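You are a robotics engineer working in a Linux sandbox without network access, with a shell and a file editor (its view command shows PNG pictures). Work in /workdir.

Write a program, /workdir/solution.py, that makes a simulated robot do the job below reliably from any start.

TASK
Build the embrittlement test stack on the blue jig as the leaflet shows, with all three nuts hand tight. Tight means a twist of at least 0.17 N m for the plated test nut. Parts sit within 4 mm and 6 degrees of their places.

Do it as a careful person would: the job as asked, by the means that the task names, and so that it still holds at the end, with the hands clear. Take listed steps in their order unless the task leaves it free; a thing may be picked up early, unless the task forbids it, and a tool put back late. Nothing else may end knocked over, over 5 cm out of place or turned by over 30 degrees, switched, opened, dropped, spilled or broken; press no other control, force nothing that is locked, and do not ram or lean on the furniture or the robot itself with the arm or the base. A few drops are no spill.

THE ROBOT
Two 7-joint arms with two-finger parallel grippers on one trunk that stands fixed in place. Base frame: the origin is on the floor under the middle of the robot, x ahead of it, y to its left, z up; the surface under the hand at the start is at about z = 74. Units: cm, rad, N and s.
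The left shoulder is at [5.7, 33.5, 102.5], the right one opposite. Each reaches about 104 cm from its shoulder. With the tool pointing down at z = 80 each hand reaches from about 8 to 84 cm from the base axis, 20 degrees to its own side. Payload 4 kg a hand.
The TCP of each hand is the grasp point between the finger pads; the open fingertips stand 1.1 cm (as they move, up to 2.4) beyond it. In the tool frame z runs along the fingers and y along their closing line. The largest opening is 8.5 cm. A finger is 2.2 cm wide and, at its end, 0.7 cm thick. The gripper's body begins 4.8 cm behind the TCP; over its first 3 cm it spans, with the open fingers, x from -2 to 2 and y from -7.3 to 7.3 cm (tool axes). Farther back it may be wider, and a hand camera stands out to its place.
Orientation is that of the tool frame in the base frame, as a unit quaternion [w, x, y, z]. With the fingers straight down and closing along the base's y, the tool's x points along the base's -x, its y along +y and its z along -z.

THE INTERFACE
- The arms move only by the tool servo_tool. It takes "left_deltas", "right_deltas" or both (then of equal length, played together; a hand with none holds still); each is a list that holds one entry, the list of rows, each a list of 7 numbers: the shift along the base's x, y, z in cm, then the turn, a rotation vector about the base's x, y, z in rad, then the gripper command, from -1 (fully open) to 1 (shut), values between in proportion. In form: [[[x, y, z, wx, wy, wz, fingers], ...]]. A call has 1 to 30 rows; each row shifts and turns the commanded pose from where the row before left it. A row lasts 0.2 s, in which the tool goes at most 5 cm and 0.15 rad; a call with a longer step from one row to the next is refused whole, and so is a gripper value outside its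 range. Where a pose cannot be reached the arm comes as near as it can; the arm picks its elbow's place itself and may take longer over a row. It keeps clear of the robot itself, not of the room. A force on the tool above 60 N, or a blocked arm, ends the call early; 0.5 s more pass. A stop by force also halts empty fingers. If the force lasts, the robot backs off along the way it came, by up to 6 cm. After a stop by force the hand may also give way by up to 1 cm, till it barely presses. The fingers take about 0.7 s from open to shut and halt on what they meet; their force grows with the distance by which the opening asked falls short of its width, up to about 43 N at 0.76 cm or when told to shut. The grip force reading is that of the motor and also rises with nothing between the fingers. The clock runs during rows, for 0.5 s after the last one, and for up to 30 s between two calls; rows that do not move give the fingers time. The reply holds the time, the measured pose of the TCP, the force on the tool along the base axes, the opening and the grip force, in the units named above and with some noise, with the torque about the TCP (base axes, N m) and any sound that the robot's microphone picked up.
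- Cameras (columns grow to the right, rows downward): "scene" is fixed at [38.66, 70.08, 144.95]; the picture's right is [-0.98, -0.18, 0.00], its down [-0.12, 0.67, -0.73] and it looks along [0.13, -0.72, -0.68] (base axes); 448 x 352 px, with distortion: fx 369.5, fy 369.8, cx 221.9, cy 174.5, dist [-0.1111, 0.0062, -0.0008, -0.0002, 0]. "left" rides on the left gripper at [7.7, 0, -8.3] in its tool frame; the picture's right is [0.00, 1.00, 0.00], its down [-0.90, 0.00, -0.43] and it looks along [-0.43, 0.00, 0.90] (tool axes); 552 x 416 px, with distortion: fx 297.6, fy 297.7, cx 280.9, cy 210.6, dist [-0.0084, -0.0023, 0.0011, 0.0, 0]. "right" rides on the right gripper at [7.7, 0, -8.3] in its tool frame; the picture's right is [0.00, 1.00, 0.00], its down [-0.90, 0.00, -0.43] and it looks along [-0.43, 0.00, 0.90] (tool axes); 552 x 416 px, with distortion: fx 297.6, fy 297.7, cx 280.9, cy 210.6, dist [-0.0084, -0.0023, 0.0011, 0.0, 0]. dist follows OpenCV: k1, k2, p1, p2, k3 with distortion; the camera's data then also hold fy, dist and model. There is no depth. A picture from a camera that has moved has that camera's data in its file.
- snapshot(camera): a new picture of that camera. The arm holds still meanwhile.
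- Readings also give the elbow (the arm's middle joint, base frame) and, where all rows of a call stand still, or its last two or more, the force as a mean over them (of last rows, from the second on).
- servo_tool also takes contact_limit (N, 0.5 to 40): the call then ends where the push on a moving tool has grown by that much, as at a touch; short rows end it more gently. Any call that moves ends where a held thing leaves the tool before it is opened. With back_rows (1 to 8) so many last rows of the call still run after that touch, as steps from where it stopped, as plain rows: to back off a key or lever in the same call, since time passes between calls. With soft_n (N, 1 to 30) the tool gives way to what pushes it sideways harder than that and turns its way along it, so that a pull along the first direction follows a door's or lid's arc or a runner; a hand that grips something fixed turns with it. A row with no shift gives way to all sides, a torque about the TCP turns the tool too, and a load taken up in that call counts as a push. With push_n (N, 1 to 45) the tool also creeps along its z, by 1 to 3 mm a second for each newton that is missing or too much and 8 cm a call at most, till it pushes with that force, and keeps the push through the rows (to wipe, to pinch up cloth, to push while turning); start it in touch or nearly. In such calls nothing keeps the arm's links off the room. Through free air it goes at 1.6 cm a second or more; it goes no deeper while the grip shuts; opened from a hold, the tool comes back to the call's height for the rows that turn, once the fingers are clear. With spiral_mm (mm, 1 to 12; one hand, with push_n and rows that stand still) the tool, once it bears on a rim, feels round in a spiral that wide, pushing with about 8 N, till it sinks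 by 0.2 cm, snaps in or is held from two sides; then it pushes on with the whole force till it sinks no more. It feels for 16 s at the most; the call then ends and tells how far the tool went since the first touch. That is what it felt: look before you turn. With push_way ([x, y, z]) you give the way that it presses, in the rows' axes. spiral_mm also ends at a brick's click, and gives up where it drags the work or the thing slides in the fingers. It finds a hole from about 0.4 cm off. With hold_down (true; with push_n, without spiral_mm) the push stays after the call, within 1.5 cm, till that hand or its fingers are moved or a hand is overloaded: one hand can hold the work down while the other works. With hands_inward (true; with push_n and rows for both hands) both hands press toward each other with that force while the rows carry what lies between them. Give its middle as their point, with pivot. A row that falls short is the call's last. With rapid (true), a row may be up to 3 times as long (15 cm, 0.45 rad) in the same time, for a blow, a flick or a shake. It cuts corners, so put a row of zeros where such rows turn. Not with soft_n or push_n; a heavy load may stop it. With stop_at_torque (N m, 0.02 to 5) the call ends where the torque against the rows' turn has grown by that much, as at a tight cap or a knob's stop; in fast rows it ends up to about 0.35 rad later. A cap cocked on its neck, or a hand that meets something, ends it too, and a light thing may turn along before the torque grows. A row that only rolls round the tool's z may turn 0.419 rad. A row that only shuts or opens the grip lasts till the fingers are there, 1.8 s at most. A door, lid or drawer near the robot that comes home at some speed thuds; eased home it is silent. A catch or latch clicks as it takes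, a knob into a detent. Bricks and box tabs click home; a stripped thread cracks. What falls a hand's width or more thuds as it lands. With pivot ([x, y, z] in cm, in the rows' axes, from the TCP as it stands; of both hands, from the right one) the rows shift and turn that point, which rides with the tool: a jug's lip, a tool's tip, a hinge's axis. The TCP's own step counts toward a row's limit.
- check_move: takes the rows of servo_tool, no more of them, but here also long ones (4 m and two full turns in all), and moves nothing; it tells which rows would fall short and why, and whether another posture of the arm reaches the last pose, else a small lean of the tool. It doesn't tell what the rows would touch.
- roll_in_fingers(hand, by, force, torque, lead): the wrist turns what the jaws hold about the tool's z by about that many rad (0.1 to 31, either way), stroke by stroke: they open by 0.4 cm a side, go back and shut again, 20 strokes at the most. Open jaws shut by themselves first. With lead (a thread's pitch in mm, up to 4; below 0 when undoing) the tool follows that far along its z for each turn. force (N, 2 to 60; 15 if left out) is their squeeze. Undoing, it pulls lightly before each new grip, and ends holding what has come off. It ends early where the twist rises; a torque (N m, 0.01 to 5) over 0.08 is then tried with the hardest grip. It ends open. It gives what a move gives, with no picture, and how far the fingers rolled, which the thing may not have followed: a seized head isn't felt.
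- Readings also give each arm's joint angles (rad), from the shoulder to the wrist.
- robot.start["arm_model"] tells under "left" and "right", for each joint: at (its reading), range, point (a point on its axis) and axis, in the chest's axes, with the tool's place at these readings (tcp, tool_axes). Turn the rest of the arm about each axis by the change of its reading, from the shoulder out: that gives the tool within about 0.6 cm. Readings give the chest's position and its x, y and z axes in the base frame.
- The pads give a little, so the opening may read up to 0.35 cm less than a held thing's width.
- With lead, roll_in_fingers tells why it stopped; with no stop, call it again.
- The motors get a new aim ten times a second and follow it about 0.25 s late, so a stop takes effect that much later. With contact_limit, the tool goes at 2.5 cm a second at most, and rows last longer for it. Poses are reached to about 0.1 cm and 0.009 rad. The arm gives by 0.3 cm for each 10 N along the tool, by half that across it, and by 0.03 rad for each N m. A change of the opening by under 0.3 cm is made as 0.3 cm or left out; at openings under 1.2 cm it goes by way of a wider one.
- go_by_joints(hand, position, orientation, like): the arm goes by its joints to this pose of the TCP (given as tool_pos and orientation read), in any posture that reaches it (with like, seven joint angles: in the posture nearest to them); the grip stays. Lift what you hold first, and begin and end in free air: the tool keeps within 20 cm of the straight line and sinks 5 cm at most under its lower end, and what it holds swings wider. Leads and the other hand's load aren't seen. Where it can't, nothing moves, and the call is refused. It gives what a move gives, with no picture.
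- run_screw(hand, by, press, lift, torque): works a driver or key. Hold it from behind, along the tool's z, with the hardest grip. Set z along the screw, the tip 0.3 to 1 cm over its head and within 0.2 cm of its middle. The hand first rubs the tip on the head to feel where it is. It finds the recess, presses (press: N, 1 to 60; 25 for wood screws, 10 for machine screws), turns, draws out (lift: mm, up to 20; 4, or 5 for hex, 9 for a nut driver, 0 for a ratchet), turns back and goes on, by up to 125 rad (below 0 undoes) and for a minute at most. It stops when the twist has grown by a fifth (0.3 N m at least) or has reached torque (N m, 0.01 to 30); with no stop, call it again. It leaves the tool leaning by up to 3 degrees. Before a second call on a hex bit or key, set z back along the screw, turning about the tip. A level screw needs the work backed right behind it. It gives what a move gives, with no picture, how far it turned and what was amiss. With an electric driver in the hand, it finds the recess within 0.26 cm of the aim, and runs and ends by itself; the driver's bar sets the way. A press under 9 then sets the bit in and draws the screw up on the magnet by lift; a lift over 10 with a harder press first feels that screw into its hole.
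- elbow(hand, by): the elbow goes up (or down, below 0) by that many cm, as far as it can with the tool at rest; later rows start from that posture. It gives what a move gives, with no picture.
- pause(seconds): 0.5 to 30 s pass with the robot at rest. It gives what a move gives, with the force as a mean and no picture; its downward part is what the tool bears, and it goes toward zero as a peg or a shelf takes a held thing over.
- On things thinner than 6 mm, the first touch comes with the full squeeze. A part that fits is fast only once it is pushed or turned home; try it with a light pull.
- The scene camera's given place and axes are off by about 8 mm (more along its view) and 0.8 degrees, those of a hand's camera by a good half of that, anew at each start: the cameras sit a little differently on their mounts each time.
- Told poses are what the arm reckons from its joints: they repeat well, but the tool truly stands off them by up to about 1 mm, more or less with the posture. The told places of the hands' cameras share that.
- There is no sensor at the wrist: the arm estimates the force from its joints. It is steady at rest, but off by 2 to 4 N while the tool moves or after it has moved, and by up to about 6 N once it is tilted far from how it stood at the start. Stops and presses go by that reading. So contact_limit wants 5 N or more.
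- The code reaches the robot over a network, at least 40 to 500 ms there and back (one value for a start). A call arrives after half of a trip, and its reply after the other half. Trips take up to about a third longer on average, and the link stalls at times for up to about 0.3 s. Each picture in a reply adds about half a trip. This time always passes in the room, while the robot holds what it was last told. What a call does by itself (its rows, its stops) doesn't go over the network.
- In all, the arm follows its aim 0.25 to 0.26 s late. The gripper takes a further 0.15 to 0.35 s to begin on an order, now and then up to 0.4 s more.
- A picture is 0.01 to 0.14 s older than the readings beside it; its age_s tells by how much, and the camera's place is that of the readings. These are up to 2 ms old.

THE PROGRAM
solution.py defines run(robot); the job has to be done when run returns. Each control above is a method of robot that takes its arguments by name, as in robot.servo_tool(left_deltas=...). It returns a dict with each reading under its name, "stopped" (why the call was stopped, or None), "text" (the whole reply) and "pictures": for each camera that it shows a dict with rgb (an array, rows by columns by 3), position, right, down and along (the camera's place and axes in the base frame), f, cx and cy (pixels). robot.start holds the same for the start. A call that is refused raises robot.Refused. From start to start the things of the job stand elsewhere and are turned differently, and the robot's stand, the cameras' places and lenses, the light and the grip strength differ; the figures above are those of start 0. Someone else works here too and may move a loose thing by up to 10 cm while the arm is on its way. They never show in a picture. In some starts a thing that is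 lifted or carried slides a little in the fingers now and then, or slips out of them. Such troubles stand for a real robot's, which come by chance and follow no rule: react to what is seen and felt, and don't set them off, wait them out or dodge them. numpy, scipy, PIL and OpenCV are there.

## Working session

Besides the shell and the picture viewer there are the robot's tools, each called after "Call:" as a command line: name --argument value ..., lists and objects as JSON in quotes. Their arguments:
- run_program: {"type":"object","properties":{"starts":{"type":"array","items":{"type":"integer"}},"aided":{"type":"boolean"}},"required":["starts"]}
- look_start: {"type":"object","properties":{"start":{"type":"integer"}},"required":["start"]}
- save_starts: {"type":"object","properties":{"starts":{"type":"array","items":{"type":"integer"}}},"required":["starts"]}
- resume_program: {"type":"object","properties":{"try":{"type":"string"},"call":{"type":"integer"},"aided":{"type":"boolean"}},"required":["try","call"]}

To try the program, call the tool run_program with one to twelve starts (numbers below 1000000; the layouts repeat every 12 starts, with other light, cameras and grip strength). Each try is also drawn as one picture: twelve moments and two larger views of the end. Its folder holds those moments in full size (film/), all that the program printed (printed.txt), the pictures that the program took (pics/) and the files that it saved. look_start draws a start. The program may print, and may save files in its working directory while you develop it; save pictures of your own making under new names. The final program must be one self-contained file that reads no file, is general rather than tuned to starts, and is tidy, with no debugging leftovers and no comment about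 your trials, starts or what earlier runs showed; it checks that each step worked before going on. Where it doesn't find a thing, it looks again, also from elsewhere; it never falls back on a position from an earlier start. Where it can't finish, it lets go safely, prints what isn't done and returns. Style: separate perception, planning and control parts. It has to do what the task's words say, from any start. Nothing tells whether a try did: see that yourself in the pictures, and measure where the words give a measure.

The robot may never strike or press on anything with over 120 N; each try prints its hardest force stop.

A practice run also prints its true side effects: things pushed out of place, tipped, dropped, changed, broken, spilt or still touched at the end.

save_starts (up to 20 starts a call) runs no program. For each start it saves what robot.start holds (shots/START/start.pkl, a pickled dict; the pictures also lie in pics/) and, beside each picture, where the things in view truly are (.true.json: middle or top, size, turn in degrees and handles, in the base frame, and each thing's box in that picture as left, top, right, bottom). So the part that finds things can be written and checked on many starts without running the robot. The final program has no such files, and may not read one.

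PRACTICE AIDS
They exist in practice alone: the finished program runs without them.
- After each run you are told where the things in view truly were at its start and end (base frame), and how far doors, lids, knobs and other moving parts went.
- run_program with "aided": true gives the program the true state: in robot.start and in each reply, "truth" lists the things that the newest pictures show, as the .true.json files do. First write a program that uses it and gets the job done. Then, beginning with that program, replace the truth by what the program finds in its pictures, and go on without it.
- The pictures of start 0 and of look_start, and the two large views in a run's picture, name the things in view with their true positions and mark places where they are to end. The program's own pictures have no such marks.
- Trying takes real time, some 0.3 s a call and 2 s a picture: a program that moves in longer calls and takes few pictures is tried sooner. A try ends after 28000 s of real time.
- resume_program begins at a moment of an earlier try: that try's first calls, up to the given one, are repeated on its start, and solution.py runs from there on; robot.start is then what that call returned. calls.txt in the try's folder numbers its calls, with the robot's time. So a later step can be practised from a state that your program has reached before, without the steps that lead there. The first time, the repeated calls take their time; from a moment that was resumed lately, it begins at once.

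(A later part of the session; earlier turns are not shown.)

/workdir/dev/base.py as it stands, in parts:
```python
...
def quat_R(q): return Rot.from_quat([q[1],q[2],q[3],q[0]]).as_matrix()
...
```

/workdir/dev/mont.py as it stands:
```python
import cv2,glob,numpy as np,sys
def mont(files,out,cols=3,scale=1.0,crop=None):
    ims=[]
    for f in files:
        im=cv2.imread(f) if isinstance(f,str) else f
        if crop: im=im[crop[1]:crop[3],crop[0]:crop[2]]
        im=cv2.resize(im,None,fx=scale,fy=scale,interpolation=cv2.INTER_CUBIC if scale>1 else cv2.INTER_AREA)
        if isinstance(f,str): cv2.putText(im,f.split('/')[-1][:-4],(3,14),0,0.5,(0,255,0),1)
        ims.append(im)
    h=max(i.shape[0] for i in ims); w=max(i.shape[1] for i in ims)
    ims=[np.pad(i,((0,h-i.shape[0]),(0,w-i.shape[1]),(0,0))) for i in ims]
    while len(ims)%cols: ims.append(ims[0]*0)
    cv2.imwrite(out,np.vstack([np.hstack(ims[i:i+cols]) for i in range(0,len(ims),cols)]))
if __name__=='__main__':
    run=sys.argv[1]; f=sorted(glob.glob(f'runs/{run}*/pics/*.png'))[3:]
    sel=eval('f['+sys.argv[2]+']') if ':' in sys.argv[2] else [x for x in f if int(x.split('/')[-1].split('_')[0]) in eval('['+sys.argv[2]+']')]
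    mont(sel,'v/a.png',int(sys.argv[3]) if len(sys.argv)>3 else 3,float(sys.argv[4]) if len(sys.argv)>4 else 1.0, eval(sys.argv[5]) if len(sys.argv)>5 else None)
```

Call:
run_program --starts '[0,3,5,7,9,10]' --aided true

```text
start 0: the program ran to its end; ended at 111 s after 71 calls; force stops 0; side effects: none; picture: runs/010_start0/film.png
truly, at the start (base frame, cm): hardened plate middle [69.5, 5.0, 76.3], turned -90.0 degrees; hardened plate middle [69.5, -15.0, 76.3], turned -90.0 degrees; plated test bolt middle [52.4, -8.1, 77.7], turned 179.0 degrees; spacer sleeve middle [75.0, 23.6, 76.2], turned 140.0 degrees; hardened washer middle [58.0, -20.5, 76.0], turned -90.0 degrees; plated test bolt middle [57.8, 32.2, 75.0], turned -63.0 degrees; spacer sleeve middle [67.5, 18.5, 76.2], turned 35.0 degrees; hardened washer middle [58.0, -27.0, 76.0], turned -90.0 degrees; plated test bolt middle [50.2, 26.0, 77.7], turned 162.0 degrees; spacer sleeve middle [44.0, 2.3, 75.2], turned -112.0 degrees; hardened washer middle [58.0, -33.5, 76.0], turned -90.0 degrees; plated test nut middle [74.2, -34.5, 75.7], turned -150.0 degrees; plated test nut middle [53.0, -31.4, 75.3], turned 103.0 degrees; plated test nut middle [67.2, -42.1, 74.7], turned 68.0 degrees; bolt jig middle [59.5, -5.0, 76.3], turned -90.0 degrees; blue t-shirt middle [66.0, 42.3, 78.1], its own corners (two of the hem, then the upper outer ends) [[67.0, 32.8, 74.3], [64.3, 43.3, 74.2], [79.2, 34.2, 75.2], [60.4, 35.4, 74.1]], the middle of its top edge [69.5, 53.2, 74.4], 12% lying open
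truly, at the end (base frame, cm): hardened plate middle [69.5, 5.0, 76.3], turned -90.0 degrees; hardened plate middle [69.5, -15.0, 76.3], turned -90.0 degrees; plated test bolt middle [52.4, -8.1, 77.7], turned 179.0 degrees; spacer sleeve middle [75.0, 23.6, 76.2], turned 140.0 degrees; hardened washer middle [58.0, -20.5, 76.0], turned -90.0 degrees; plated test bolt middle [57.8, 32.2, 75.0], turned -63.0 degrees; spacer sleeve middle [67.5, 18.5, 76.2], turned 35.0 degrees; hardened washer middle [58.0, -27.0, 76.0], turned -90.0 degrees; plated test bolt middle [50.2, 26.0, 77.7], turned 162.0 degrees; spacer sleeve middle [44.0, 2.3, 75.2], turned -112.0 degrees; hardened washer middle [58.0, -33.5, 76.0], turned -90.0 degrees; plated test nut middle [74.2, -34.5, 75.7], turned -150.0 degrees; plated test nut middle [53.0, -31.4, 75.3], turned 103.0 degrees; plated test nut middle [67.2, -42.1, 74.7], turned 68.0 degrees; blue t-shirt middle [66.0, 42.3, 78.1], its own corners (two of the hem, then the upper outer ends) [[67.0, 32.8, 74.3], [64.3, 43.3, 74.2], [79.2, 34.2, 75.2], [60.4, 35.4, 74.1]], the middle of its top edge [69.5, 53.2, 74.4], 12% lying open; yellow duster middle [61.7, -53.9, 75.8], its own corners [[65.4, -46.7, 74.1], [69.5, -58.1, 74.1], [64.3, -61.4, 75.6], [53.5, -54.9, 74.1]], 23% lying open
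short [-0.21  0.17 -0.28] [-0.43  0.85 -0.98  1.44  0.72  1.24  0.89]
short [-0.15  0.22 -0.27] [-0.19  1.11 -1.21  1.07  1.    1.5   2.34]
short [-0.21  0.12 -0.37] [-0.07  1.08 -0.98  0.94  0.83  1.45  1.04]
short [-0.24  0.08 -0.38] [-0.64  0.85 -1.47  1.78  0.88  1.35  2.  ]
short [-0.28  0.06 -0.5 ] [-0.4   0.7  -1.06  1.66  0.66  1.18  0.82]
short [-0.32 -0.01 -0.46] [-0.    1.   -1.37  1.68  1.01  1.34  2.  ]
short [-0.23  0.04 -0.56] [ 0.14  0.87 -1.05  1.59  0.81  1.16  0.77]
short [-0.02 -0.13 -0.31] [-0.4   0.99 -0.71  1.03  0.6   1.3   1.12]

start 3: the program ran to its end; ended at 130 s after 71 calls; force stops 0; side effects: none; picture: runs/010_start3/film.png
truly, at the start (base frame, cm): hardened plate middle [64.5, 10.0, 76.3], turned -90.0 degrees; hardened plate middle [64.5, -10.0, 76.3], turned -90.0 degrees; plated test bolt middle [46.4, 2.4, 77.7], turned -167.0 degrees; spacer sleeve middle [62.1, 24.4, 76.2], turned -166.0 degrees; hardened washer middle [53.0, -15.5, 76.0], turned -90.0 degrees; plated test bolt middle [79.1, 33.5, 77.7], turned 29.0 degrees; spacer sleeve middle [71.4, 29.3, 76.2], turned 145.0 degrees; hardened washer middle [53.0, -22.0, 76.0], turned -90.0 degrees; plated test bolt middle [43.1, 31.6, 77.7], turned 0.0 degrees; spacer sleeve middle [59.3, 31.7, 76.2], turned 27.0 degrees; hardened washer middle [53.0, -28.5, 76.0], turned -90.0 degrees; plated test nut middle [46.7, 8.0, 74.7], turned 0.0 degrees; plated test nut middle [45.9, -2.4, 74.7], turned -107.0 degrees; plated test nut middle [48.0, -29.9, 75.3], turned -54.0 degrees; blue t-shirt middle [61.3, 47.2, 78.4], its own corners (two of the hem, then the upper outer ends) [[62.0, 37.8, 74.3], [59.4, 48.2, 74.2], [74.1, 39.1, 75.2],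 [55.3, 40.3, 74.1]], the middle of its top edge [64.4, 58.2, 74.5], 12% lying open; bolt jig middle [54.5, 0.0, 76.3], turned -90.0 degrees
truly, at the end (base frame, cm): hardened plate middle [64.5, 10.0, 76.3], turned -90.0 degrees; hardened plate middle [64.5, -10.0, 76.3], turned -90.0 degrees; plated test bolt middle [46.4, 2.4, 77.7], turned -167.0 degrees; spacer sleeve middle [62.1, 24.4, 76.2], turned -166.0 degrees; hardened washer middle [53.0, -15.5, 76.0], turned -90.0 degrees; plated test bolt middle [79.1, 33.5, 77.7], turned 29.0 degrees; spacer sleeve middle [71.4, 29.3, 76.2], turned 145.0 degrees; hardened washer middle [53.0, -22.0, 76.0], turned -90.0 degrees; plated test bolt middle [43.1, 31.6, 77.7], turned 0.0 degrees; spacer sleeve middle [59.3, 31.7, 76.2], turned 27.0 degrees; hardened washer middle [53.0, -28.5, 76.0], turned -90.0 degrees; plated test nut middle [46.7, 8.0, 74.7], turned 0.0 degrees; plated test nut middle [45.9, -2.4, 74.7], turned -107.0 degrees; plated test nut middle [48.0, -29.9, 75.3], turned -54.0 degrees; yellow duster middle [56.7, -48.9, 75.8], its own corners [[60.4, -41.7, 74.1], [64.5, -53.1, 74.1], [59.3, -56.4, 75.6], [48.5, -49.9, 74.1]], 23% lying open; blue t-shirt middle [61.3, 47.2, 78.4], its own corners (two of the hem, then the upper outer ends) [[62.0, 37.8, 74.3], [59.4, 48.2, 74.2], [74.1, 39.1, 75.2], [55.3, 40.3, 74.1]], the middle of its top edge [64.4, 58.2, 74.5], 12% lying open
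short [-1.34  2.18 -0.67] [ 1.16  1.38  1.89  1.21 -1.46  1.94 -3.06]
short [-1.99  1.24  0.22] [ 1.15  1.4   1.93  1.21 -1.49  1.97 -3.06]
short [-1.84 -1.16 -0.86] [ 1.15  1.4   1.93  1.21 -1.49  1.97 -3.06]
short [-1.87 -1.1  -0.95] [ 1.74  1.04  1.56  2.15 -1.62  0.86 -0.34]
short [-1.81 -1.1  -0.96] [ 1.18  0.84  1.46  1.51 -0.98  1.39  0.04]
short [-1.87 -1.06 -0.99] [ 0.97  0.76  1.58  1.76 -0.94  1.33  0.16]
short [-1.84 -1.13 -1.01] [ 1.64  0.67  2.22  2.27 -0.72  1.26  0.34]
short [-1.82 -1.14 -1.01] [ 1.58  0.84  1.57  1.89 -1.06  1.27  0.38]
short [-1.75 -1.13 -1.07] [ 1.6   1.19  1.76  1.59 -1.09  1.55 -1.23]
short [-1.73 -1.09 -1.01] [ 0.76  0.71  0.98  1.72 -0.84  0.94  0.14]
short [-1.79 -1.13 -1.1 ] [ 0.95  1.05  1.34  1.47 -0.9   1.26 -1.4 ]
short [-1.82 -1.06 -1.13] [ 0.44  0.89  0.97  1.21 -0.89  1.16 -0.03]
short [-1.75 -1.03 -1.1 ] [ 0.56  1.13  1.29  0.93 -0.94  1.36 -1.64]
short [-1.65 -1.02 -1.1 ] [ 0.54  0.87  0.94  1.38 -0.86  1.09  0.03]
short [-1.63 -1.   -1.25] [ 0.66  1.15  1.29  1.06 -0.92  1.4  -1.56]
short [-1.63 -1.   -1.2 ] [ 1.36  0.19  1.5   2.29 -0.43  0.68 -0.07]
short [-1.56 -0.97 -1.19] [ 1.32  0.83  1.66  2.05 -0.76  1.13 -1.25]
short [-1.61 -0.96 -1.28] [ 0.67  0.65  0.99  1.84 -0.84  0.88  0.19]
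short [-1.6  -0.93 -1.3 ] [ 0.89  1.02  1.37  1.61 -0.9   1.2  -1.34]
short [-1.61 -0.94 -1.32] [ 1.21  0.55  0.9   2.02 -0.81  0.72  0.19]
short [-1.56 -1.02 -1.47] [ 1.5   0.96  1.33  1.78 -0.87  1.07 -1.32]

start 5: the program ran to its end; ended at 136 s after 71 calls; force stops 0; side effects: none; picture: runs/010_start5/film.png
truly, at the start (base frame, cm): hardened plate middle [69.5, 15.0, 76.3], turned -90.0 degrees; hardened plate middle [69.5, -5.0, 76.3], turned -90.0 degrees; plated test bolt middle [50.9, 8.6, 77.7], turned -72.0 degrees; spacer sleeve middle [76.4, 12.2, 76.2], turned -75.0 degrees; hardened washer middle [58.0, -10.5, 76.0], turned -90.0 degrees; plated test bolt middle [70.2, 44.0, 75.3], turned -2.0 degrees; spacer sleeve middle [60.5, 36.1, 76.2], turned 17.0 degrees; hardened washer middle [58.0, -17.0, 76.0], turned -90.0 degrees; plated test bolt middle [77.9, 40.5, 77.7], turned -132.0 degrees; spacer sleeve middle [61.2, 19.1, 76.2], turned -117.0 degrees; hardened washer middle [58.0, -23.5, 76.0], turned -90.0 degrees; plated test nut middle [76.1, -17.1, 75.7], turned 38.0 degrees; plated test nut middle [70.4, -18.7, 75.7], turned -109.0 degrees; plated test nut middle [48.8, -23.3, 74.7], turned -107.0 degrees; bolt jig middle [59.5, 5.0, 76.3], turned -90.0 degrees; beige kit board middle [66.5, 5.0, 75.0], turned -90.0 degrees
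truly, at the end (base frame, cm): hardened plate middle [69.5, 15.0, 76.3], turned -90.0 degrees; hardened plate middle [69.5, -5.0, 76.3], turned -90.0 degrees; plated test bolt middle [50.9, 8.6, 77.7], turned -72.0 degrees; spacer sleeve middle [76.4, 12.2, 76.2], turned -75.0 degrees; hardened washer middle [58.0, -10.5, 76.0], turned -90.0 degrees; plated test bolt middle [70.2, 44.0, 75.3], turned -2.0 degrees; spacer sleeve middle [60.5, 36.1, 76.2], turned 17.0 degrees; hardened washer middle [58.0, -17.0, 76.0], turned -90.0 degrees; plated test bolt middle [77.9, 40.5, 77.7], turned -132.0 degrees; spacer sleeve middle [61.2, 19.1, 76.2], turned -117.0 degrees; hardened washer middle [58.0, -23.5, 76.0], turned -90.0 degrees; plated test nut middle [76.1, -17.1, 75.7], turned 38.0 degrees; plated test nut middle [70.4, -18.7, 75.7], turned -109.0 degrees; plated test nut middle [48.8, -23.3, 74.7], turned -107.0 degrees; yellow duster middle [61.7, -43.9, 75.8], its own corners [[65.4, -36.7, 74.1], [69.5, -48.1, 74.1], [64.3, -51.4, 75.6], [53.5, -44.9, 74.1]], 23% lying open; blue t-shirt middle [66.3, 52.2, 78.3], its own corners (two of the hem, then the upper outer ends) [[67.0, 42.8, 74.3], [64.4, 53.2, 74.2], [79.2, 44.2, 75.2], [60.3, 45.3, 74.1]], the middle of its top edge [69.4, 63.2, 74.5], 12% lying open
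short [ 0.01 -0.01 -0.33] [-0.32  1.04 -0.66  0.76  0.56  1.47  1.2 ]
short [ 0.02 -0.04 -0.31] [-0.58  0.89 -1.05  1.45  0.79  1.26  2.28]
short [ 0.08 -0.02 -0.3 ] [-0.38  0.82 -0.7   1.35  0.55  1.16  1.06]
short [-0.01 -0.14 -0.36] [-0.07  0.89 -0.75  1.25  0.6   1.23  1.05]
short [-0.22 -0.23 -0.04] [-0.59  0.32 -1.07  1.86  0.31  1.14  2.4 ]
short [-0.15 -0.28  0.1 ] [-0.06  1.02 -0.81  0.93  0.67  1.41  2.55]
short [-0.16 -0.29 -0.05] [ 0.08  1.05 -0.55  0.77  0.47  1.41  1.26]
short [-0.13 -0.32  0.04] [-0.42  0.67 -1.    1.86  0.68  0.99  2.24]
short [-0.16 -0.32 -0.06] [-0.13  0.59 -0.59  1.78  0.41  0.89  1.07]

start 7: the program ran to its end; ended at 117 s after 71 calls; force stops 0; side effects: none; picture: runs/010_start7/film.png
truly, at the start (base frame, cm): hardened plate middle [69.5, 20.0, 76.3], turned -90.0 degrees; hardened plate middle [69.5, 0.0, 76.3], turned -90.0 degrees; plated test bolt middle [63.2, 25.0, 78.7], turned -117.0 degrees; spacer sleeve middle [69.7, 33.4, 76.2], turned -76.0 degrees; hardened washer middle [58.0, -5.5, 76.0], turned -90.0 degrees; plated test bolt middle [44.2, 44.4, 77.7], turned 120.0 degrees; spacer sleeve middle [78.3, 34.2, 76.2], turned -144.0 degrees; hardened washer middle [58.0, -12.0, 76.0], turned -90.0 degrees; plated test bolt middle [72.9, 46.0, 77.7], turned -32.0 degrees; spacer sleeve middle [75.7, 21.3, 76.2], turned 43.0 degrees; hardened washer middle [58.0, -18.5, 76.0], turned -90.0 degrees; plated test nut middle [74.8, -18.2, 75.7], turned -90.0 degrees; plated test nut middle [56.2, -24.6, 74.7], turned 11.0 degrees; plated test nut middle [70.5, -24.4, 75.2], turned -7.0 degrees; bolt jig middle [59.5, 10.0, 76.3], turned -90.0 degrees; beige kit board middle [66.5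, 10.0, 75.0], turned -90.0 degrees
truly, at the end (base frame, cm): hardened plate middle [69.5, 20.0, 76.3], turned -90.0 degrees; hardened plate middle [69.5, 0.0, 76.3], turned -90.0 degrees; plated test bolt middle [63.2, 25.0, 78.7], turned -117.0 degrees; spacer sleeve middle [69.7, 33.4, 76.2], turned -76.0 degrees; hardened washer middle [58.0, -5.5, 76.0], turned -90.0 degrees; plated test bolt middle [44.2, 44.4, 77.7], turned 120.0 degrees; spacer sleeve middle [78.3, 34.2, 76.2], turned -144.0 degrees; hardened washer middle [58.0, -12.0, 76.0], turned -90.0 degrees; spacer sleeve middle [75.7, 21.3, 76.2], turned 43.0 degrees; hardened washer middle [58.0, -18.5, 76.0], turned -90.0 degrees; plated test nut middle [74.8, -18.2, 75.7], turned -90.0 degrees; plated test nut middle [56.2, -24.6, 74.7], turned 11.0 degrees; plated test nut middle [70.5, -24.4, 75.2], turned -7.0 degrees; yellow duster middle [61.7, -38.9, 75.8], its own corners [[65.4, -31.7, 74.1], [69.5, -43.1, 74.1], [64.3, -46.4, 75.6], [53.5, -39.9, 74.1]], 23% lying open; blue t-shirt middle [66.3, 57.2, 78.4], its own corners (two of the hem, then the upper outer ends) [[67.0, 47.8, 74.3], [64.4, 58.2, 74.2], [79.1, 49.1, 75.2], [60.3, 50.3, 74.1]], the middle of its top edge [69.4, 68.2, 74.5], 12% lying open
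short [-1.06  1.44 -0.58] [ 3.06 -1.26  1.58  1.16  1.27  1.75  1.61]
short [-1.18  1.43 -0.48] [ 3.03 -1.18  1.71  1.27  1.23  1.61  0.53]
short [-1.19  1.45 -0.48] [ 2.9  -1.06  1.77  1.45  1.15  1.41 -0.54]
short [-1.13  1.46 -0.53] [ 2.7  -1.12  1.52  2.15  1.7   1.26  1.06]
short [-1.07  1.55 -0.55] [ 2.73 -1.15  1.41  1.26  1.21  1.75  2.61]
short [-1.15  1.51 -0.56] [ 2.34 -1.15  1.36  1.36  1.2   1.75  2.56]
short [-1.16  1.55 -0.57] [ 1.98 -1.06  1.09  2.    0.95  1.65  2.16]
short [-1.11  1.47 -0.59] [ 2.56 -1.2   1.4   1.48  1.22  1.67  2.61]
short [-0.99  1.55 -0.62] [ 2.73 -1.09  1.67  1.33  1.16  1.58  1.28]
short [-1.02  1.57 -0.56] [ 2.52 -1.28  1.52  1.24  1.3   1.61  2.77]
short [-1.01  1.48 -0.62] [ 2.67 -1.22  1.72  1.13  1.28  1.57  1.4 ]
short [-1.01  1.54 -0.63] [ 1.88 -1.19  1.16  2.05  1.08  1.65  2.25]
short [-1.    1.54 -0.61] [ 2.   -0.91  1.52  1.96  1.03  1.38  0.96]
short [-1.03  1.41 -0.71] [ 2.65 -1.31  1.58  0.96  1.36  1.57  2.94]
short [-1.05  1.58 -0.69] [ 2.71 -1.26  1.72  1.    1.39  1.47  1.46]
short [-1.07  1.53 -0.73] [ 2.45 -1.24  1.53  0.99  1.29  1.7   2.9 ]
short [-1.14  1.53 -0.75] [ 2.55 -1.18  1.72  0.98  1.29  1.58  1.46]
short [-1.15  1.47 -0.76] [ 2.86 -1.3   1.59  0.88  1.32  1.64  2.97]
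short [-1.08  1.55 -0.78] [ 2.92 -1.26  1.72  0.94  1.35  1.54  1.49]

start 9: the program ran to its end; ended at 125 s after 71 calls; force stops 0; side effects: none; picture: runs/010_start9/film.png
truly, at the start (base frame, cm): hardened plate middle [64.5, 15.0, 76.3], turned -90.0 degrees; hardened plate middle [64.5, -5.0, 76.3], turned -90.0 degrees; plated test bolt middle [49.3, 42.4, 77.7], turned 97.0 degrees; spacer sleeve middle [69.7, 37.6, 76.2], turned 110.0 degrees; hardened washer middle [53.0, -10.5, 76.0], turned -90.0 degrees; plated test bolt middle [60.9, 32.4, 78.7], turned -64.0 degrees; spacer sleeve middle [53.0, 37.6, 76.2], turned 176.0 degrees; hardened washer middle [53.0, -17.0, 76.0], turned -90.0 degrees; plated test bolt middle [70.9, 18.2, 78.7], turned -46.0 degrees; spacer sleeve middle [75.2, 31.8, 75.8], turned -141.0 degrees; hardened washer middle [53.0, -23.5, 76.0], turned -90.0 degrees; plated test nut middle [70.3, -25.8, 75.7], turned -40.0 degrees; plated test nut middle [50.2, -29.6, 74.7], turned 117.0 degrees; plated test nut middle [64.5, -26.4, 75.7], turned -150.0 degrees; bolt jig middle [54.5, 5.0, 76.3], turned -90.0 degrees; beige kit board middle [61.5, 5.0, 75.0], turned -90.0 degrees
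truly, at the end (base frame, cm): hardened plate middle [64.5, 15.0, 76.3], turned -90.0 degrees; hardened plate middle [64.5, -5.0, 76.3], turned -90.0 degrees; plated test bolt middle [49.3, 42.4, 77.7], turned 97.0 degrees; spacer sleeve middle [69.7, 37.6, 76.2], turned 110.0 degrees; hardened washer middle [53.0, -10.5, 76.0], turned -90.0 degrees; plated test bolt middle [60.9, 32.4, 78.7], turned -64.0 degrees; spacer sleeve middle [53.0, 37.6, 76.2], turned 176.0 degrees; hardened washer middle [53.0, -17.0, 76.0], turned -90.0 degrees; plated test bolt middle [70.9, 18.2, 78.7], turned -46.0 degrees; spacer sleeve middle [75.2, 31.8, 75.8], turned -141.0 degrees; hardened washer middle [53.0, -23.5, 76.0], turned -90.0 degrees; plated test nut middle [70.3, -25.8, 75.7], turned -40.0 degrees; plated test nut middle [50.2, -29.6, 74.7], turned 117.0 degrees; plated test nut middle [64.5, -26.4, 75.7], turned -150.0 degrees; yellow duster middle [56.7, -43.9, 75.8], its own corners [[60.4, -36.7, 74.1], [64.5, -48.1, 74.1], [59.3, -51.4, 75.6], [48.5, -44.9, 74.1]], 23% lying open; blue t-shirt middle [61.3, 52.2, 78.4], its own corners (two of the hem, then the upper outer ends) [[62.0, 42.8, 74.3], [59.4, 53.2, 74.2], [74.1, 44.1, 75.2], [55.3, 45.3, 74.1]], the middle of its top edge [64.4, 63.2, 74.5], 12% lying open
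short [ 0.09  0.08 -0.35] [-0.09  0.69 -0.31  1.25  0.21  1.23  1.28]
short [ 0.05  0.1  -0.34] [-0.54  0.53 -0.68  1.73  0.38  1.02  2.52]
short [ 0.17  0.13 -0.42] [-0.22  0.55 -0.29  1.6   0.19  1.02  1.26]
short [ 0.19  0.16 -0.48] [ 0.01  0.94 -0.65  0.84  0.51  1.49  2.63]
short [ 0.19  0.17 -0.51] [ 0.18  1.04 -0.38  0.56  0.32  1.58  1.34]
short [ 0.19  0.12 -0.52] [-0.14  1.07 -0.56  0.7   0.49  1.46  2.69]
short [ 0.2   0.09 -0.53] [-0.05  1.04 -0.32  0.74  0.29  1.32  1.34]

start 10: the program ran to its end; ended at 131 s after 71 calls; force stops 0; side effects: none; picture: runs/010_start10/film.png
truly, at the start (base frame, cm): hardened plate middle [69.5, 5.0, 76.3], turned -90.0 degrees; hardened plate middle [69.5, -15.0, 76.3], turned -90.0 degrees; plated test bolt middle [78.5, 22.0, 78.7], turned 169.0 degrees; spacer sleeve middle [60.6, 8.0, 76.2], turned 3.0 degrees; hardened washer middle [58.0, -20.5, 76.0], turned -90.0 degrees; plated test bolt middle [76.7, 3.4, 78.7], turned 116.0 degrees; spacer sleeve middle [56.8, 27.5, 76.2], turned -169.0 degrees; hardened washer middle [58.0, -27.0, 76.0], turned -90.0 degrees; plated test bolt middle [48.4, -10.8, 75.0], turned 177.0 degrees; spacer sleeve middle [75.0, 9.1, 76.2], turned -19.0 degrees; hardened washer middle [58.0, -33.5, 76.0], turned -90.0 degrees; plated test nut middle [76.7, -28.4, 75.7], turned 10.0 degrees; plated test nut middle [71.6, -35.2, 75.7], turned 92.0 degrees; plated test nut middle [62.2, -40.0, 74.7], turned 36.0 degrees; blue t-shirt middle [66.2, 42.2, 78.4], its own corners (two of the hem, then the upper outer ends) [[67.0, 32.8, 74.3], [64.4, 43.2, 74.2], [79.1, 34.1, 75.2], [60.3, 35.3, 74.1]], the middle of its top edge [69.4, 53.2, 74.5],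 12% lying open; bolt jig middle [59.5, -5.0, 76.3], turned -90.0 degrees
truly, at the end (base frame, cm): hardened plate middle [69.5, 5.0, 76.3], turned -90.0 degrees; hardened plate middle [69.5, -15.0, 76.3], turned -90.0 degrees; plated test bolt middle [78.5, 22.0, 78.7], turned 169.0 degrees; spacer sleeve middle [60.6, 8.0, 76.2], turned 3.0 degrees; hardened washer middle [58.0, -20.5, 76.0], turned -90.0 degrees; plated test bolt middle [76.7, 3.4, 78.7], turned 116.0 degrees; spacer sleeve middle [56.8, 27.5, 76.2], turned -169.0 degrees; hardened washer middle [58.0, -27.0, 76.0], turned -90.0 degrees; plated test bolt middle [48.4, -10.8, 75.0], turned 177.0 degrees; spacer sleeve middle [75.0, 9.1, 76.2], turned -19.0 degrees; hardened washer middle [58.0, -33.5, 76.0], turned -90.0 degrees; plated test nut middle [76.7, -28.4, 75.7], turned 10.0 degrees; plated test nut middle [71.6, -35.2, 75.7], turned 92.0 degrees; plated test nut middle [62.2, -40.0, 74.7], turned 36.0 degrees; blue t-shirt middle [66.2, 42.2, 78.4], its own corners (two of the hem, then the upper outer ends) [[67.0, 32.8, 74.3], [64.4, 43.2, 74.2], [79.1, 34.1, 75.2], [60.3, 35.3, 74.1]], the middle of its top edge [69.4, 53.2, 74.5], 12% lying open; yellow duster middle [61.7, -53.9, 75.8], its own corners [[65.4, -46.7, 74.1], [69.5, -58.1, 74.1], [64.3, -61.4, 75.6], [53.5, -54.9, 74.1]], 23% lying open
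short [-0.1   0.32 -0.22] [ 0.2   1.08 -0.87  0.62  0.78  1.49  2.62]
short [-0.19  0.25 -0.11] [-0.23  0.71 -0.71  1.46  0.49  1.16  1.04]
short [-0.14  0.32 -0.16] [ 0.12  1.15 -0.92  0.65  0.83  1.49  2.6 ]
short [-0.07  0.29 -0.08] [ 0.16  1.11 -0.74  0.69  0.69  1.35  1.21]
short [-0.15  0.01 -0.28] [-0.18  1.05 -0.57  0.79  0.5   1.41  1.24]
short [-0.18 -0.09 -0.28] [-0.57  0.89 -0.91  1.39  0.71  1.21  2.36]
short [-0.13  0.01 -0.35] [-0.37  0.84 -0.57  1.29  0.46  1.14  1.14]
```

```bash
cd /workdir; ls runs; cat runs/01*/printed.txt | cut -c1-200
```

```text
003_start2
004_start2
005_start2
006_start4
007_start4
008_start4
009_start4
010_start0
010_start10
010_start3
010_start5
010_start7
010_start9
short [-0.21  0.17 -0.28] [-0.43  0.85 -0.98  1.44  0.72  1.24  0.89]
short [-0.15  0.22 -0.27] [-0.19  1.11 -1.21  1.07  1.    1.5   2.34]
short [-0.21  0.12 -0.37] [-0.07  1.08 -0.98  0.94  0.83  1.45  1.04]
short [-0.24  0.08 -0.38] [-0.64  0.85 -1.47  1.78  0.88  1.35  2.  ]
short [-0.28  0.06 -0.5 ] [-0.4   0.7  -1.06  1.66  0.66  1.18  0.82]
short [-0.32 -0.01 -0.46] [-0.    1.   -1.37  1.68  1.01  1.34  2.  ]
short [-0.23  0.04 -0.56] [ 0.14  0.87 -1.05  1.59  0.81  1.16  0.77]
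short [-0.02 -0.13 -0.31] [-0.4   0.99 -0.71  1.03  0.6   1.3   1.12]
short [-0.1   0.32 -0.22] [ 0.2   1.08 -0.87  0.62  0.78  1.49  2.62]
short [-0.19  0.25 -0.11] [-0.23  0.71 -0.71  1.46  0.49  1.16  1.04]
short [-0.14  0.32 -0.16] [ 0.12  1.15 -0.92  0.65  0.83  1.49  2.6 ]
short [-0.07  0.29 -0.08] [ 0.16  1.11 -0.74  0.69  0.69  1.35  1.21]
short [-0.15  0.01 -0.28] [-0.18  1.05 -0.57  0.79  0.5   1.41  1.24]
short [-0.18 -0.09 -0.28] [-0.57  0.89 -0.91  1.39  0.71  1.21  2.36]
short [-0.13  0.01 -0.35] [-0.37  0.84 -0.57  1.29  0.46  1.14  1.14]
short [-1.34  2.18 -0.67] [ 1.16  1.38  1.89  1.21 -1.46  1.94 -3.06]
short [-1.99  1.24  0.22] [ 1.15  1.4   1.93  1.21 -1.49  1.97 -3.06]
short [-1.84 -1.16 -0.86] [ 1.15  1.4   1.93  1.21 -1.49  1.97 -3.06]
short [-1.87 -1.1  -0.95] [ 1.74  1.04  1.56  2.15 -1.62  0.86 -0.34]
short [-1.81 -1.1  -0.96] [ 1.18  0.84  1.46  1.51 -0.98  1.39  0.04]
short [-1.87 -1.06 -0.99] [ 0.97  0.76  1.58  1.76 -0.94  1.33  0.16]
short [-1.84 -1.13 -1.01] [ 1.64  0.67  2.22  2.27 -0.72  1.26  0.34]
short [-1.82 -1.14 -1.01] [ 1.58  0.84  1.57  1.89 -1.06  1.27  0.38]
short [-1.75 -1.13 -1.07] [ 1.6   1.19  1.76  1.59 -1.09  1.55 -1.23]
short [-1.73 -1.09 -1.01] [ 0.76  0.71  0.98  1.72 -0.84  0.94  0.14]
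short [-1.79 -1.13 -1.1 ] [ 0.95  1.05  1.34  1.47 -0.9   1.26 -1.4 ]
short [-1.82 -1.06 -1.13] [ 0.44  0.89  0.97  1.21 -0.89  1.16 -0.03]
short [-1.75 -1.03 -1.1 ] [ 0.56  1.13  1.29  0.93 -0.94  1.36 -1.64]
short [-1.65 -1.02 -1.1 ] [ 0.54  0.87  0.94  1.38 -0.86  1.09  0.03]
short [-1.63 -1.   -1.25] [ 0.66  1.15  1.29  1.06 -0.92  1.4  -1.56]
short [-1.63 -1.   -1.2 ] [ 1.36  0.19  1.5   2.29 -0.43  0.68 -0.07]
short [-1.56 -0.97 -1.19] [ 1.32  0.83  1.66  2.05 -0.76  1.13 -1.25]
short [-1.61 -0.96 -1.28] [ 0.67  0.65  0.99  1.84 -0.84  0.88  0.19]
short [-1.6  -0.93 -1.3 ] [ 0.89  1.02  1.37  1.61 -0.9   1.2  -1.34]
short [-1.61 -0.94 -1.32] [ 1.21  0.55  0.9   2.02 -0.81  0.72  0.19]
short [-1.56 -1.02 -1.47] [ 1.5   0.96  1.33  1.78 -0.87  1.07 -1.32]
short [ 0.01 -0.01 -0.33] [-0.32  1.04 -0.66  0.76  0.56  1.47  1.2 ]
short [ 0.02 -0.04 -0.31] [-0.58  0.89 -1.05  1.45  0.79  1.26  2.28]
short [ 0.08 -0.02 -0.3 ] [-0.38  0.82 -0.7   1.35  0.55  1.16  1.06]
short [-0.01 -0.14 -0.36] [-0.07  0.89 -0.75  1.25  0.6   1.23  1.05]
short [-0.22 -0.23 -0.04] [-0.59  0.32 -1.07  1.86  0.31  1.14  2.4 ]
short [-0.15 -0.28  0.1 ] [-0.06  1.02 -0.81  0.93  0.67  1.41  2.55]
short [-0.16 -0.29 -0.05] [ 0.08  1.05 -0.55  0.77  0.47  1.41  1.26]
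short [-0.13 -0.32  0.04] [-0.42  0.67 -1.    1.86  0.68  0.99  2.24]
short [-0.16 -0.32 -0.06] [-0.13  0.59 -0.59  1.78  0.41  0.89  1.07]
short [-1.06  1.44 -0.58] [ 3.06 -1.26  1.58  1.16  1.27  1.75  1.61]
short [-1.18  1.43 -0.48] [ 3.03 -1.18  1.71  1.27  1.23  1.61  0.53]
short [-1.19  1.45 -0.48] [ 2.9  -1.06  1.77  1.45  1.15  1.41 -0.54]
short [-1.13  1.46 -0.53] [ 2.7  -1.12  1.52  2.15  1.7   1.26  1.06]
short [-1.07  1.55 -0.55] [ 2.73 -1.15  1.41  1.26  1.21  1.75  2.61]
short [-1.15  1.51 -0.56] [ 2.34 -1.15  1.36  1.36  1.2   1.75  2.56]
short [-1.16  1.55 -0.57] [ 1.98 -1.06  1.09  2.    0.95  1.65  2.16]
short [-1.11  1.47 -0.59] [ 2.56 -1.2   1.4   1.48  1.22  1.67  2.61]
short [-0.99  1.55 -0.62] [ 2.73 -1.09  1.67  1.33  1.16  1.58  1.28]
short [-1.02  1.57 -0.56] [ 2.52 -1.28  1.52  1.24  1.3   1.61  2.77]
short [-1.01  1.48 -0.62] [ 2.67 -1.22  1.72  1.13  1.28  1.57  1.4 ]
short [-1.01  1.54 -0.63] [ 1.88 -1.19  1.16  2.05  1.08  1.65  2.25]
short [-1.    1.54 -0.61] [ 2.   -0.91  1.52  1.96  1.03  1.38  0.96]
short [-1.03  1.41 -0.71] [ 2.65 -1.31  1.58  0.96  1.36  1.57  2.94]
short [-1.05  1.58 -0.69] [ 2.71 -1.26  1.72  1.    1.39  1.47  1.46]
short [-1.07  1.53 -0.73] [ 2.45 -1.24  1.53  0.99  1.29  1.7   2.9 ]
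short [-1.14  1.53 -0.75] [ 2.55 -1.18  1.72  0.98  1.29  1.58  1.46]
short [-1.15  1.47 -0.76] [ 2.86 -1.3   1.59  0.88  1.32  1.64  2.97]
short [-1.08  1.55 -0.78] [ 2.92 -1.26  1.72  0.94  1.35  1.54  1.49]
short [ 0.09  0.08 -0.35] [-0.09  0.69 -0.31  1.25  0.21  1.23  1.28]
short [ 0.05  0.1  -0.34] [-0.54  0.53 -0.68  1.73  0.38  1.02  2.52]
short [ 0.17  0.13 -0.42] [-0.22  0.55 -0.29  1.6   0.19  1.02  1.26]
short [ 0.19  0.16 -0.48] [ 0.01  0.94 -0.65  0.84  0.51  1.49  2.63]
short [ 0.19  0.17 -0.51] [ 0.18  1.04 -0.38  0.56  0.32  1.58  1.34]
short [ 0.19  0.12 -0.52] [-0.14  1.07 -0.56  0.7   0.49  1.46  2.69]
short [ 0.2   0.09 -0.53] [-0.05  1.04 -0.32  0.74  0.29  1.32  1.34]
```

```bash
cd /workdir; python3 - <<'E'
import pickle,numpy as np
np.set_printoptions(precision=2,suppress=True,linewidth=200)
def swivel(side,p,q,E):
    from scipy.spatial.transform import Rotation as Rot
    R=Rot.from_quat([q[1],q[2],q[3],q[0]]).as_matrix(); sg=1 if side=='left' else -1
    S=np.array([5.7,33.5*sg,102.5]); W=np.array(p)-R[:,2]*30.95
    d=(W-S)/np.linalg.norm(W-S); n=np.cross([0,0,1],d); n/=np.linalg.norm(n); u=np.cross(d,n)
    e=np.array(E)-S
    return round(np.degrees(np.arctan2(e@n*sg,e@u))), round(np.linalg.norm(W-S),1)
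for s in range(32):
    st=pickle.load(open(f'shots/{s}/start.pkl','rb'))
    o=[]
    for side in ('left','right'):
        o.append((swivel(side,st[side+'_tool_pos'],st[side+'_orientation'],st[side+'_elbow'])[0],st[side+'_joint angles'][0],st[side+'_joint angles'][6]))
    print(s,o,end='; ')
print()
for s in (0,5,10):
    st,D,T=pickle.load(open(f'runs/010_start{s}/data.pkl','rb'))
    print(s,[swivel(side,r[side+'_tool_pos'],r[side+'_orientation'],r[side+'_elbow'])[0] for side,r,_ in D])
E
```

```text
0 [(39, -0.572, 2.269), (28, -0.552, 2.419)]; 1 [(27, -0.499, 2.639), (25, -0.014, 2.463)]; 2 [(39, -0.463, 2.435), (27, -0.15, 2.494)]; 3 [(-26, 0.524, -2.728), (16, 0.145, 2.416)]; 4 [(18, -0.236, 2.691), (26, -0.152, 2.505)]; 5 [(29, -0.578, 2.628), (22, 0.105, 2.47)]; 6 [(-21, 0.187, -2.62), (5, 0.581, 2.363)]; 7 [(61, 2.128, 2.382), (11, 0.304, 2.468)]; 8 [(-26, 0.525, -2.726), (17, 0.037, 2.426)]; 9 [(10, -0.309, 2.929), (2, 0.747, 2.347)]; 10 [(21, -0.185, 2.599), (17, -0.22, 2.532)]; 11 [(64, 2.396, 2.208), (27, -0.08, 2.48)]; 12 [(39, -0.702, 2.318), (27, -0.253, 2.543)]; 13 [(4, 0.028, 2.768), (24, -0.054, 2.519)]; 14 [(29, -0.279, 2.482), (26, -0.147, 2.499)]; 15 [(-24, 0.578, -2.787), (12, 0.33, 2.421)]; 16 [(38, -0.572, 2.302), (37, -0.471, 2.464)]; 17 [(18, -0.436, 2.787), (18, -0.01, 2.442)]; 18 [(-26, 0.525, -2.688), (22, 0.147, 2.456)]; 19 [(-36, 0.641, -2.656), (12, 0.208, 2.501)]; 20 [(37, -0.623, 2.679), (22, 0.157, 2.442)]; 21 [(32, -0.787, 2.674), (9, 0.386, 2.482)]; 22 [(11, -0.124, 2.81), (35, -0.436, 2.456)]; 23 [(7, -0.307, 2.997), (12, 0.236, 2.482)]; 24 [(25, -0.412, 2.429), (32, -0.452, 2.499)]; 25 [(29, -0.552, 2.585), (36, -0.449, 2.449)]; 26 [(11, -0.154, 2.806), (17, -0.122, 2.489)]; 27 [(35, -0.75, 2.59), (4, 0.651, 2.36)]; 28 [(25, -0.122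, 2.498), (17, -0.115, 2.492)]; 29 [(-31, 0.819, -2.655), (9, 0.325, 2.491)]; 30 [(42, -0.7, 2.59), (11, 0.29, 2.478)]; 31 [(-29, 0.578, -2.571), (12, 0.319, 2.438)]; 
0 [53, 47, 39, 27, 37, 59, 55, 46, 59, 50, 57, 42, 61, 50, 58, 38, 61, 45, 44, 37, 26, 12, 23, 51, 47, 34, 48, 33, 48, 39, 45, 29, 49, 35]
5 [40, 32, 21, 8, 19, 48, 43, 29, 44, 29, 48, 39, 46, 35, 46, 30, 47, 39, 49, 34, 30, 22, 13, 2, 16, 42, 35, 20, 41, 33, 41, 29, 34, 20]
10 [32, 25, 16, 4, 18, 44, 38, 23, 44, 35, 46, 33, 47, 40, 43, 28, 50, 40, 30, 22, 10, -1, 13, 40, 35, 18, 34, 21, 44, 34, 42, 30, 40, 25]
```

```bash
cd /workdir; python3 - <<'E'
import cv2,sys,numpy as np,pickle
sys.path.insert(0,'dev')
from mont import mont
from base import *
def c(f,x,y,w=130): return cv2.imread(f)[y-w//2:y+w//2,x-w//2:x+w//2]
import glob
f8=sorted(glob.glob('runs/008_start4/pics/*.png'))[3:]
ims=[c('runs/005_start2/pics/017_left.png',292,215),c('runs/005_start2/pics/017_left.png',150,200),c('runs/006_start4/pics/013_left.png',281,225),c('runs/006_start4/pics/013_left.png',281,290),
c(f8[1],281,280),c(f8[-4],281,280),c('runs/009_start4/pics/242_right.png',281,280),c('runs/007_start4/pics/074_right.png',120,125)]
mont(ims,'v/a.png',4,3.3)
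for s in (0,5,7,9):
    st,D,T=pickle.load(open(f'runs/010_start{s}/data.pkl','rb'))
    for sd in ('left','right'):
        o=[]
        for side,r,sn in D:
            if side!=sd: continue
            P=sn['pictures'][side]; R=quat_R(r[side+'_orientation']); C=np.array([P['right'],P['down'],P['along']]).T
            o.append(np.r_[R.T@(P['position']-r[side+'_tool_pos']),(R.T@C)[:,2],(R.T@C)[:,0]])
        print(s,sd,np.round(np.mean(o,0),4).tolist(),np.round(np.std(o,0),4)[:4].tolist())
E
```

```text
0 left [7.6633, 0.0317, -8.2763, -0.4303, 0.0003, 0.9027, 0.0009, 1.0, 0.0001] [0.0358, 0.048, 0.02, 0.0006]
0 right [7.7234, -0.0074, -8.2875, -0.4302, 0.0005, 0.9027, 0.0007, 1.0, -0.0002] [0.0373, 0.042, 0.0213, 0.0007]
5 left [7.7019, -0.0392, -8.2657, -0.4306, -0.0003, 0.9025, 0.0007, 1.0, 0.0006] [0.0363, 0.0415, 0.0255, 0.0013]
5 right [7.6414, 0.0293, -8.2803, -0.4314, 0.0004, 0.9022, 0.0008, 1.0, -0.0] [0.0474, 0.0308, 0.028, 0.0012]
7 left [7.6741, 0.0567, -8.264, -0.4301, -0.0, 0.9028, -0.0003, 1.0, -0.0001] [0.0503, 0.0366, 0.0159, 0.0006]
7 right [7.7483, -0.0077, -8.2798, -0.4299, 0.0001, 0.9029, 0.0002, 1.0, -0.0] [0.042, 0.0637, 0.0178, 0.0008]
9 left [7.6412, 0.0378, -8.2532, -0.4312, -0.0004, 0.9023, -0.0015, 1.0, -0.0003] [0.0502, 0.0499, 0.0207, 0.0008]
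9 right [7.7514, -0.0188, -8.2827, -0.4303, 0.0005, 0.9027, -0.0007, 1.0, -0.0009] [0.0349, 0.0674, 0.0285, 0.0011]
```

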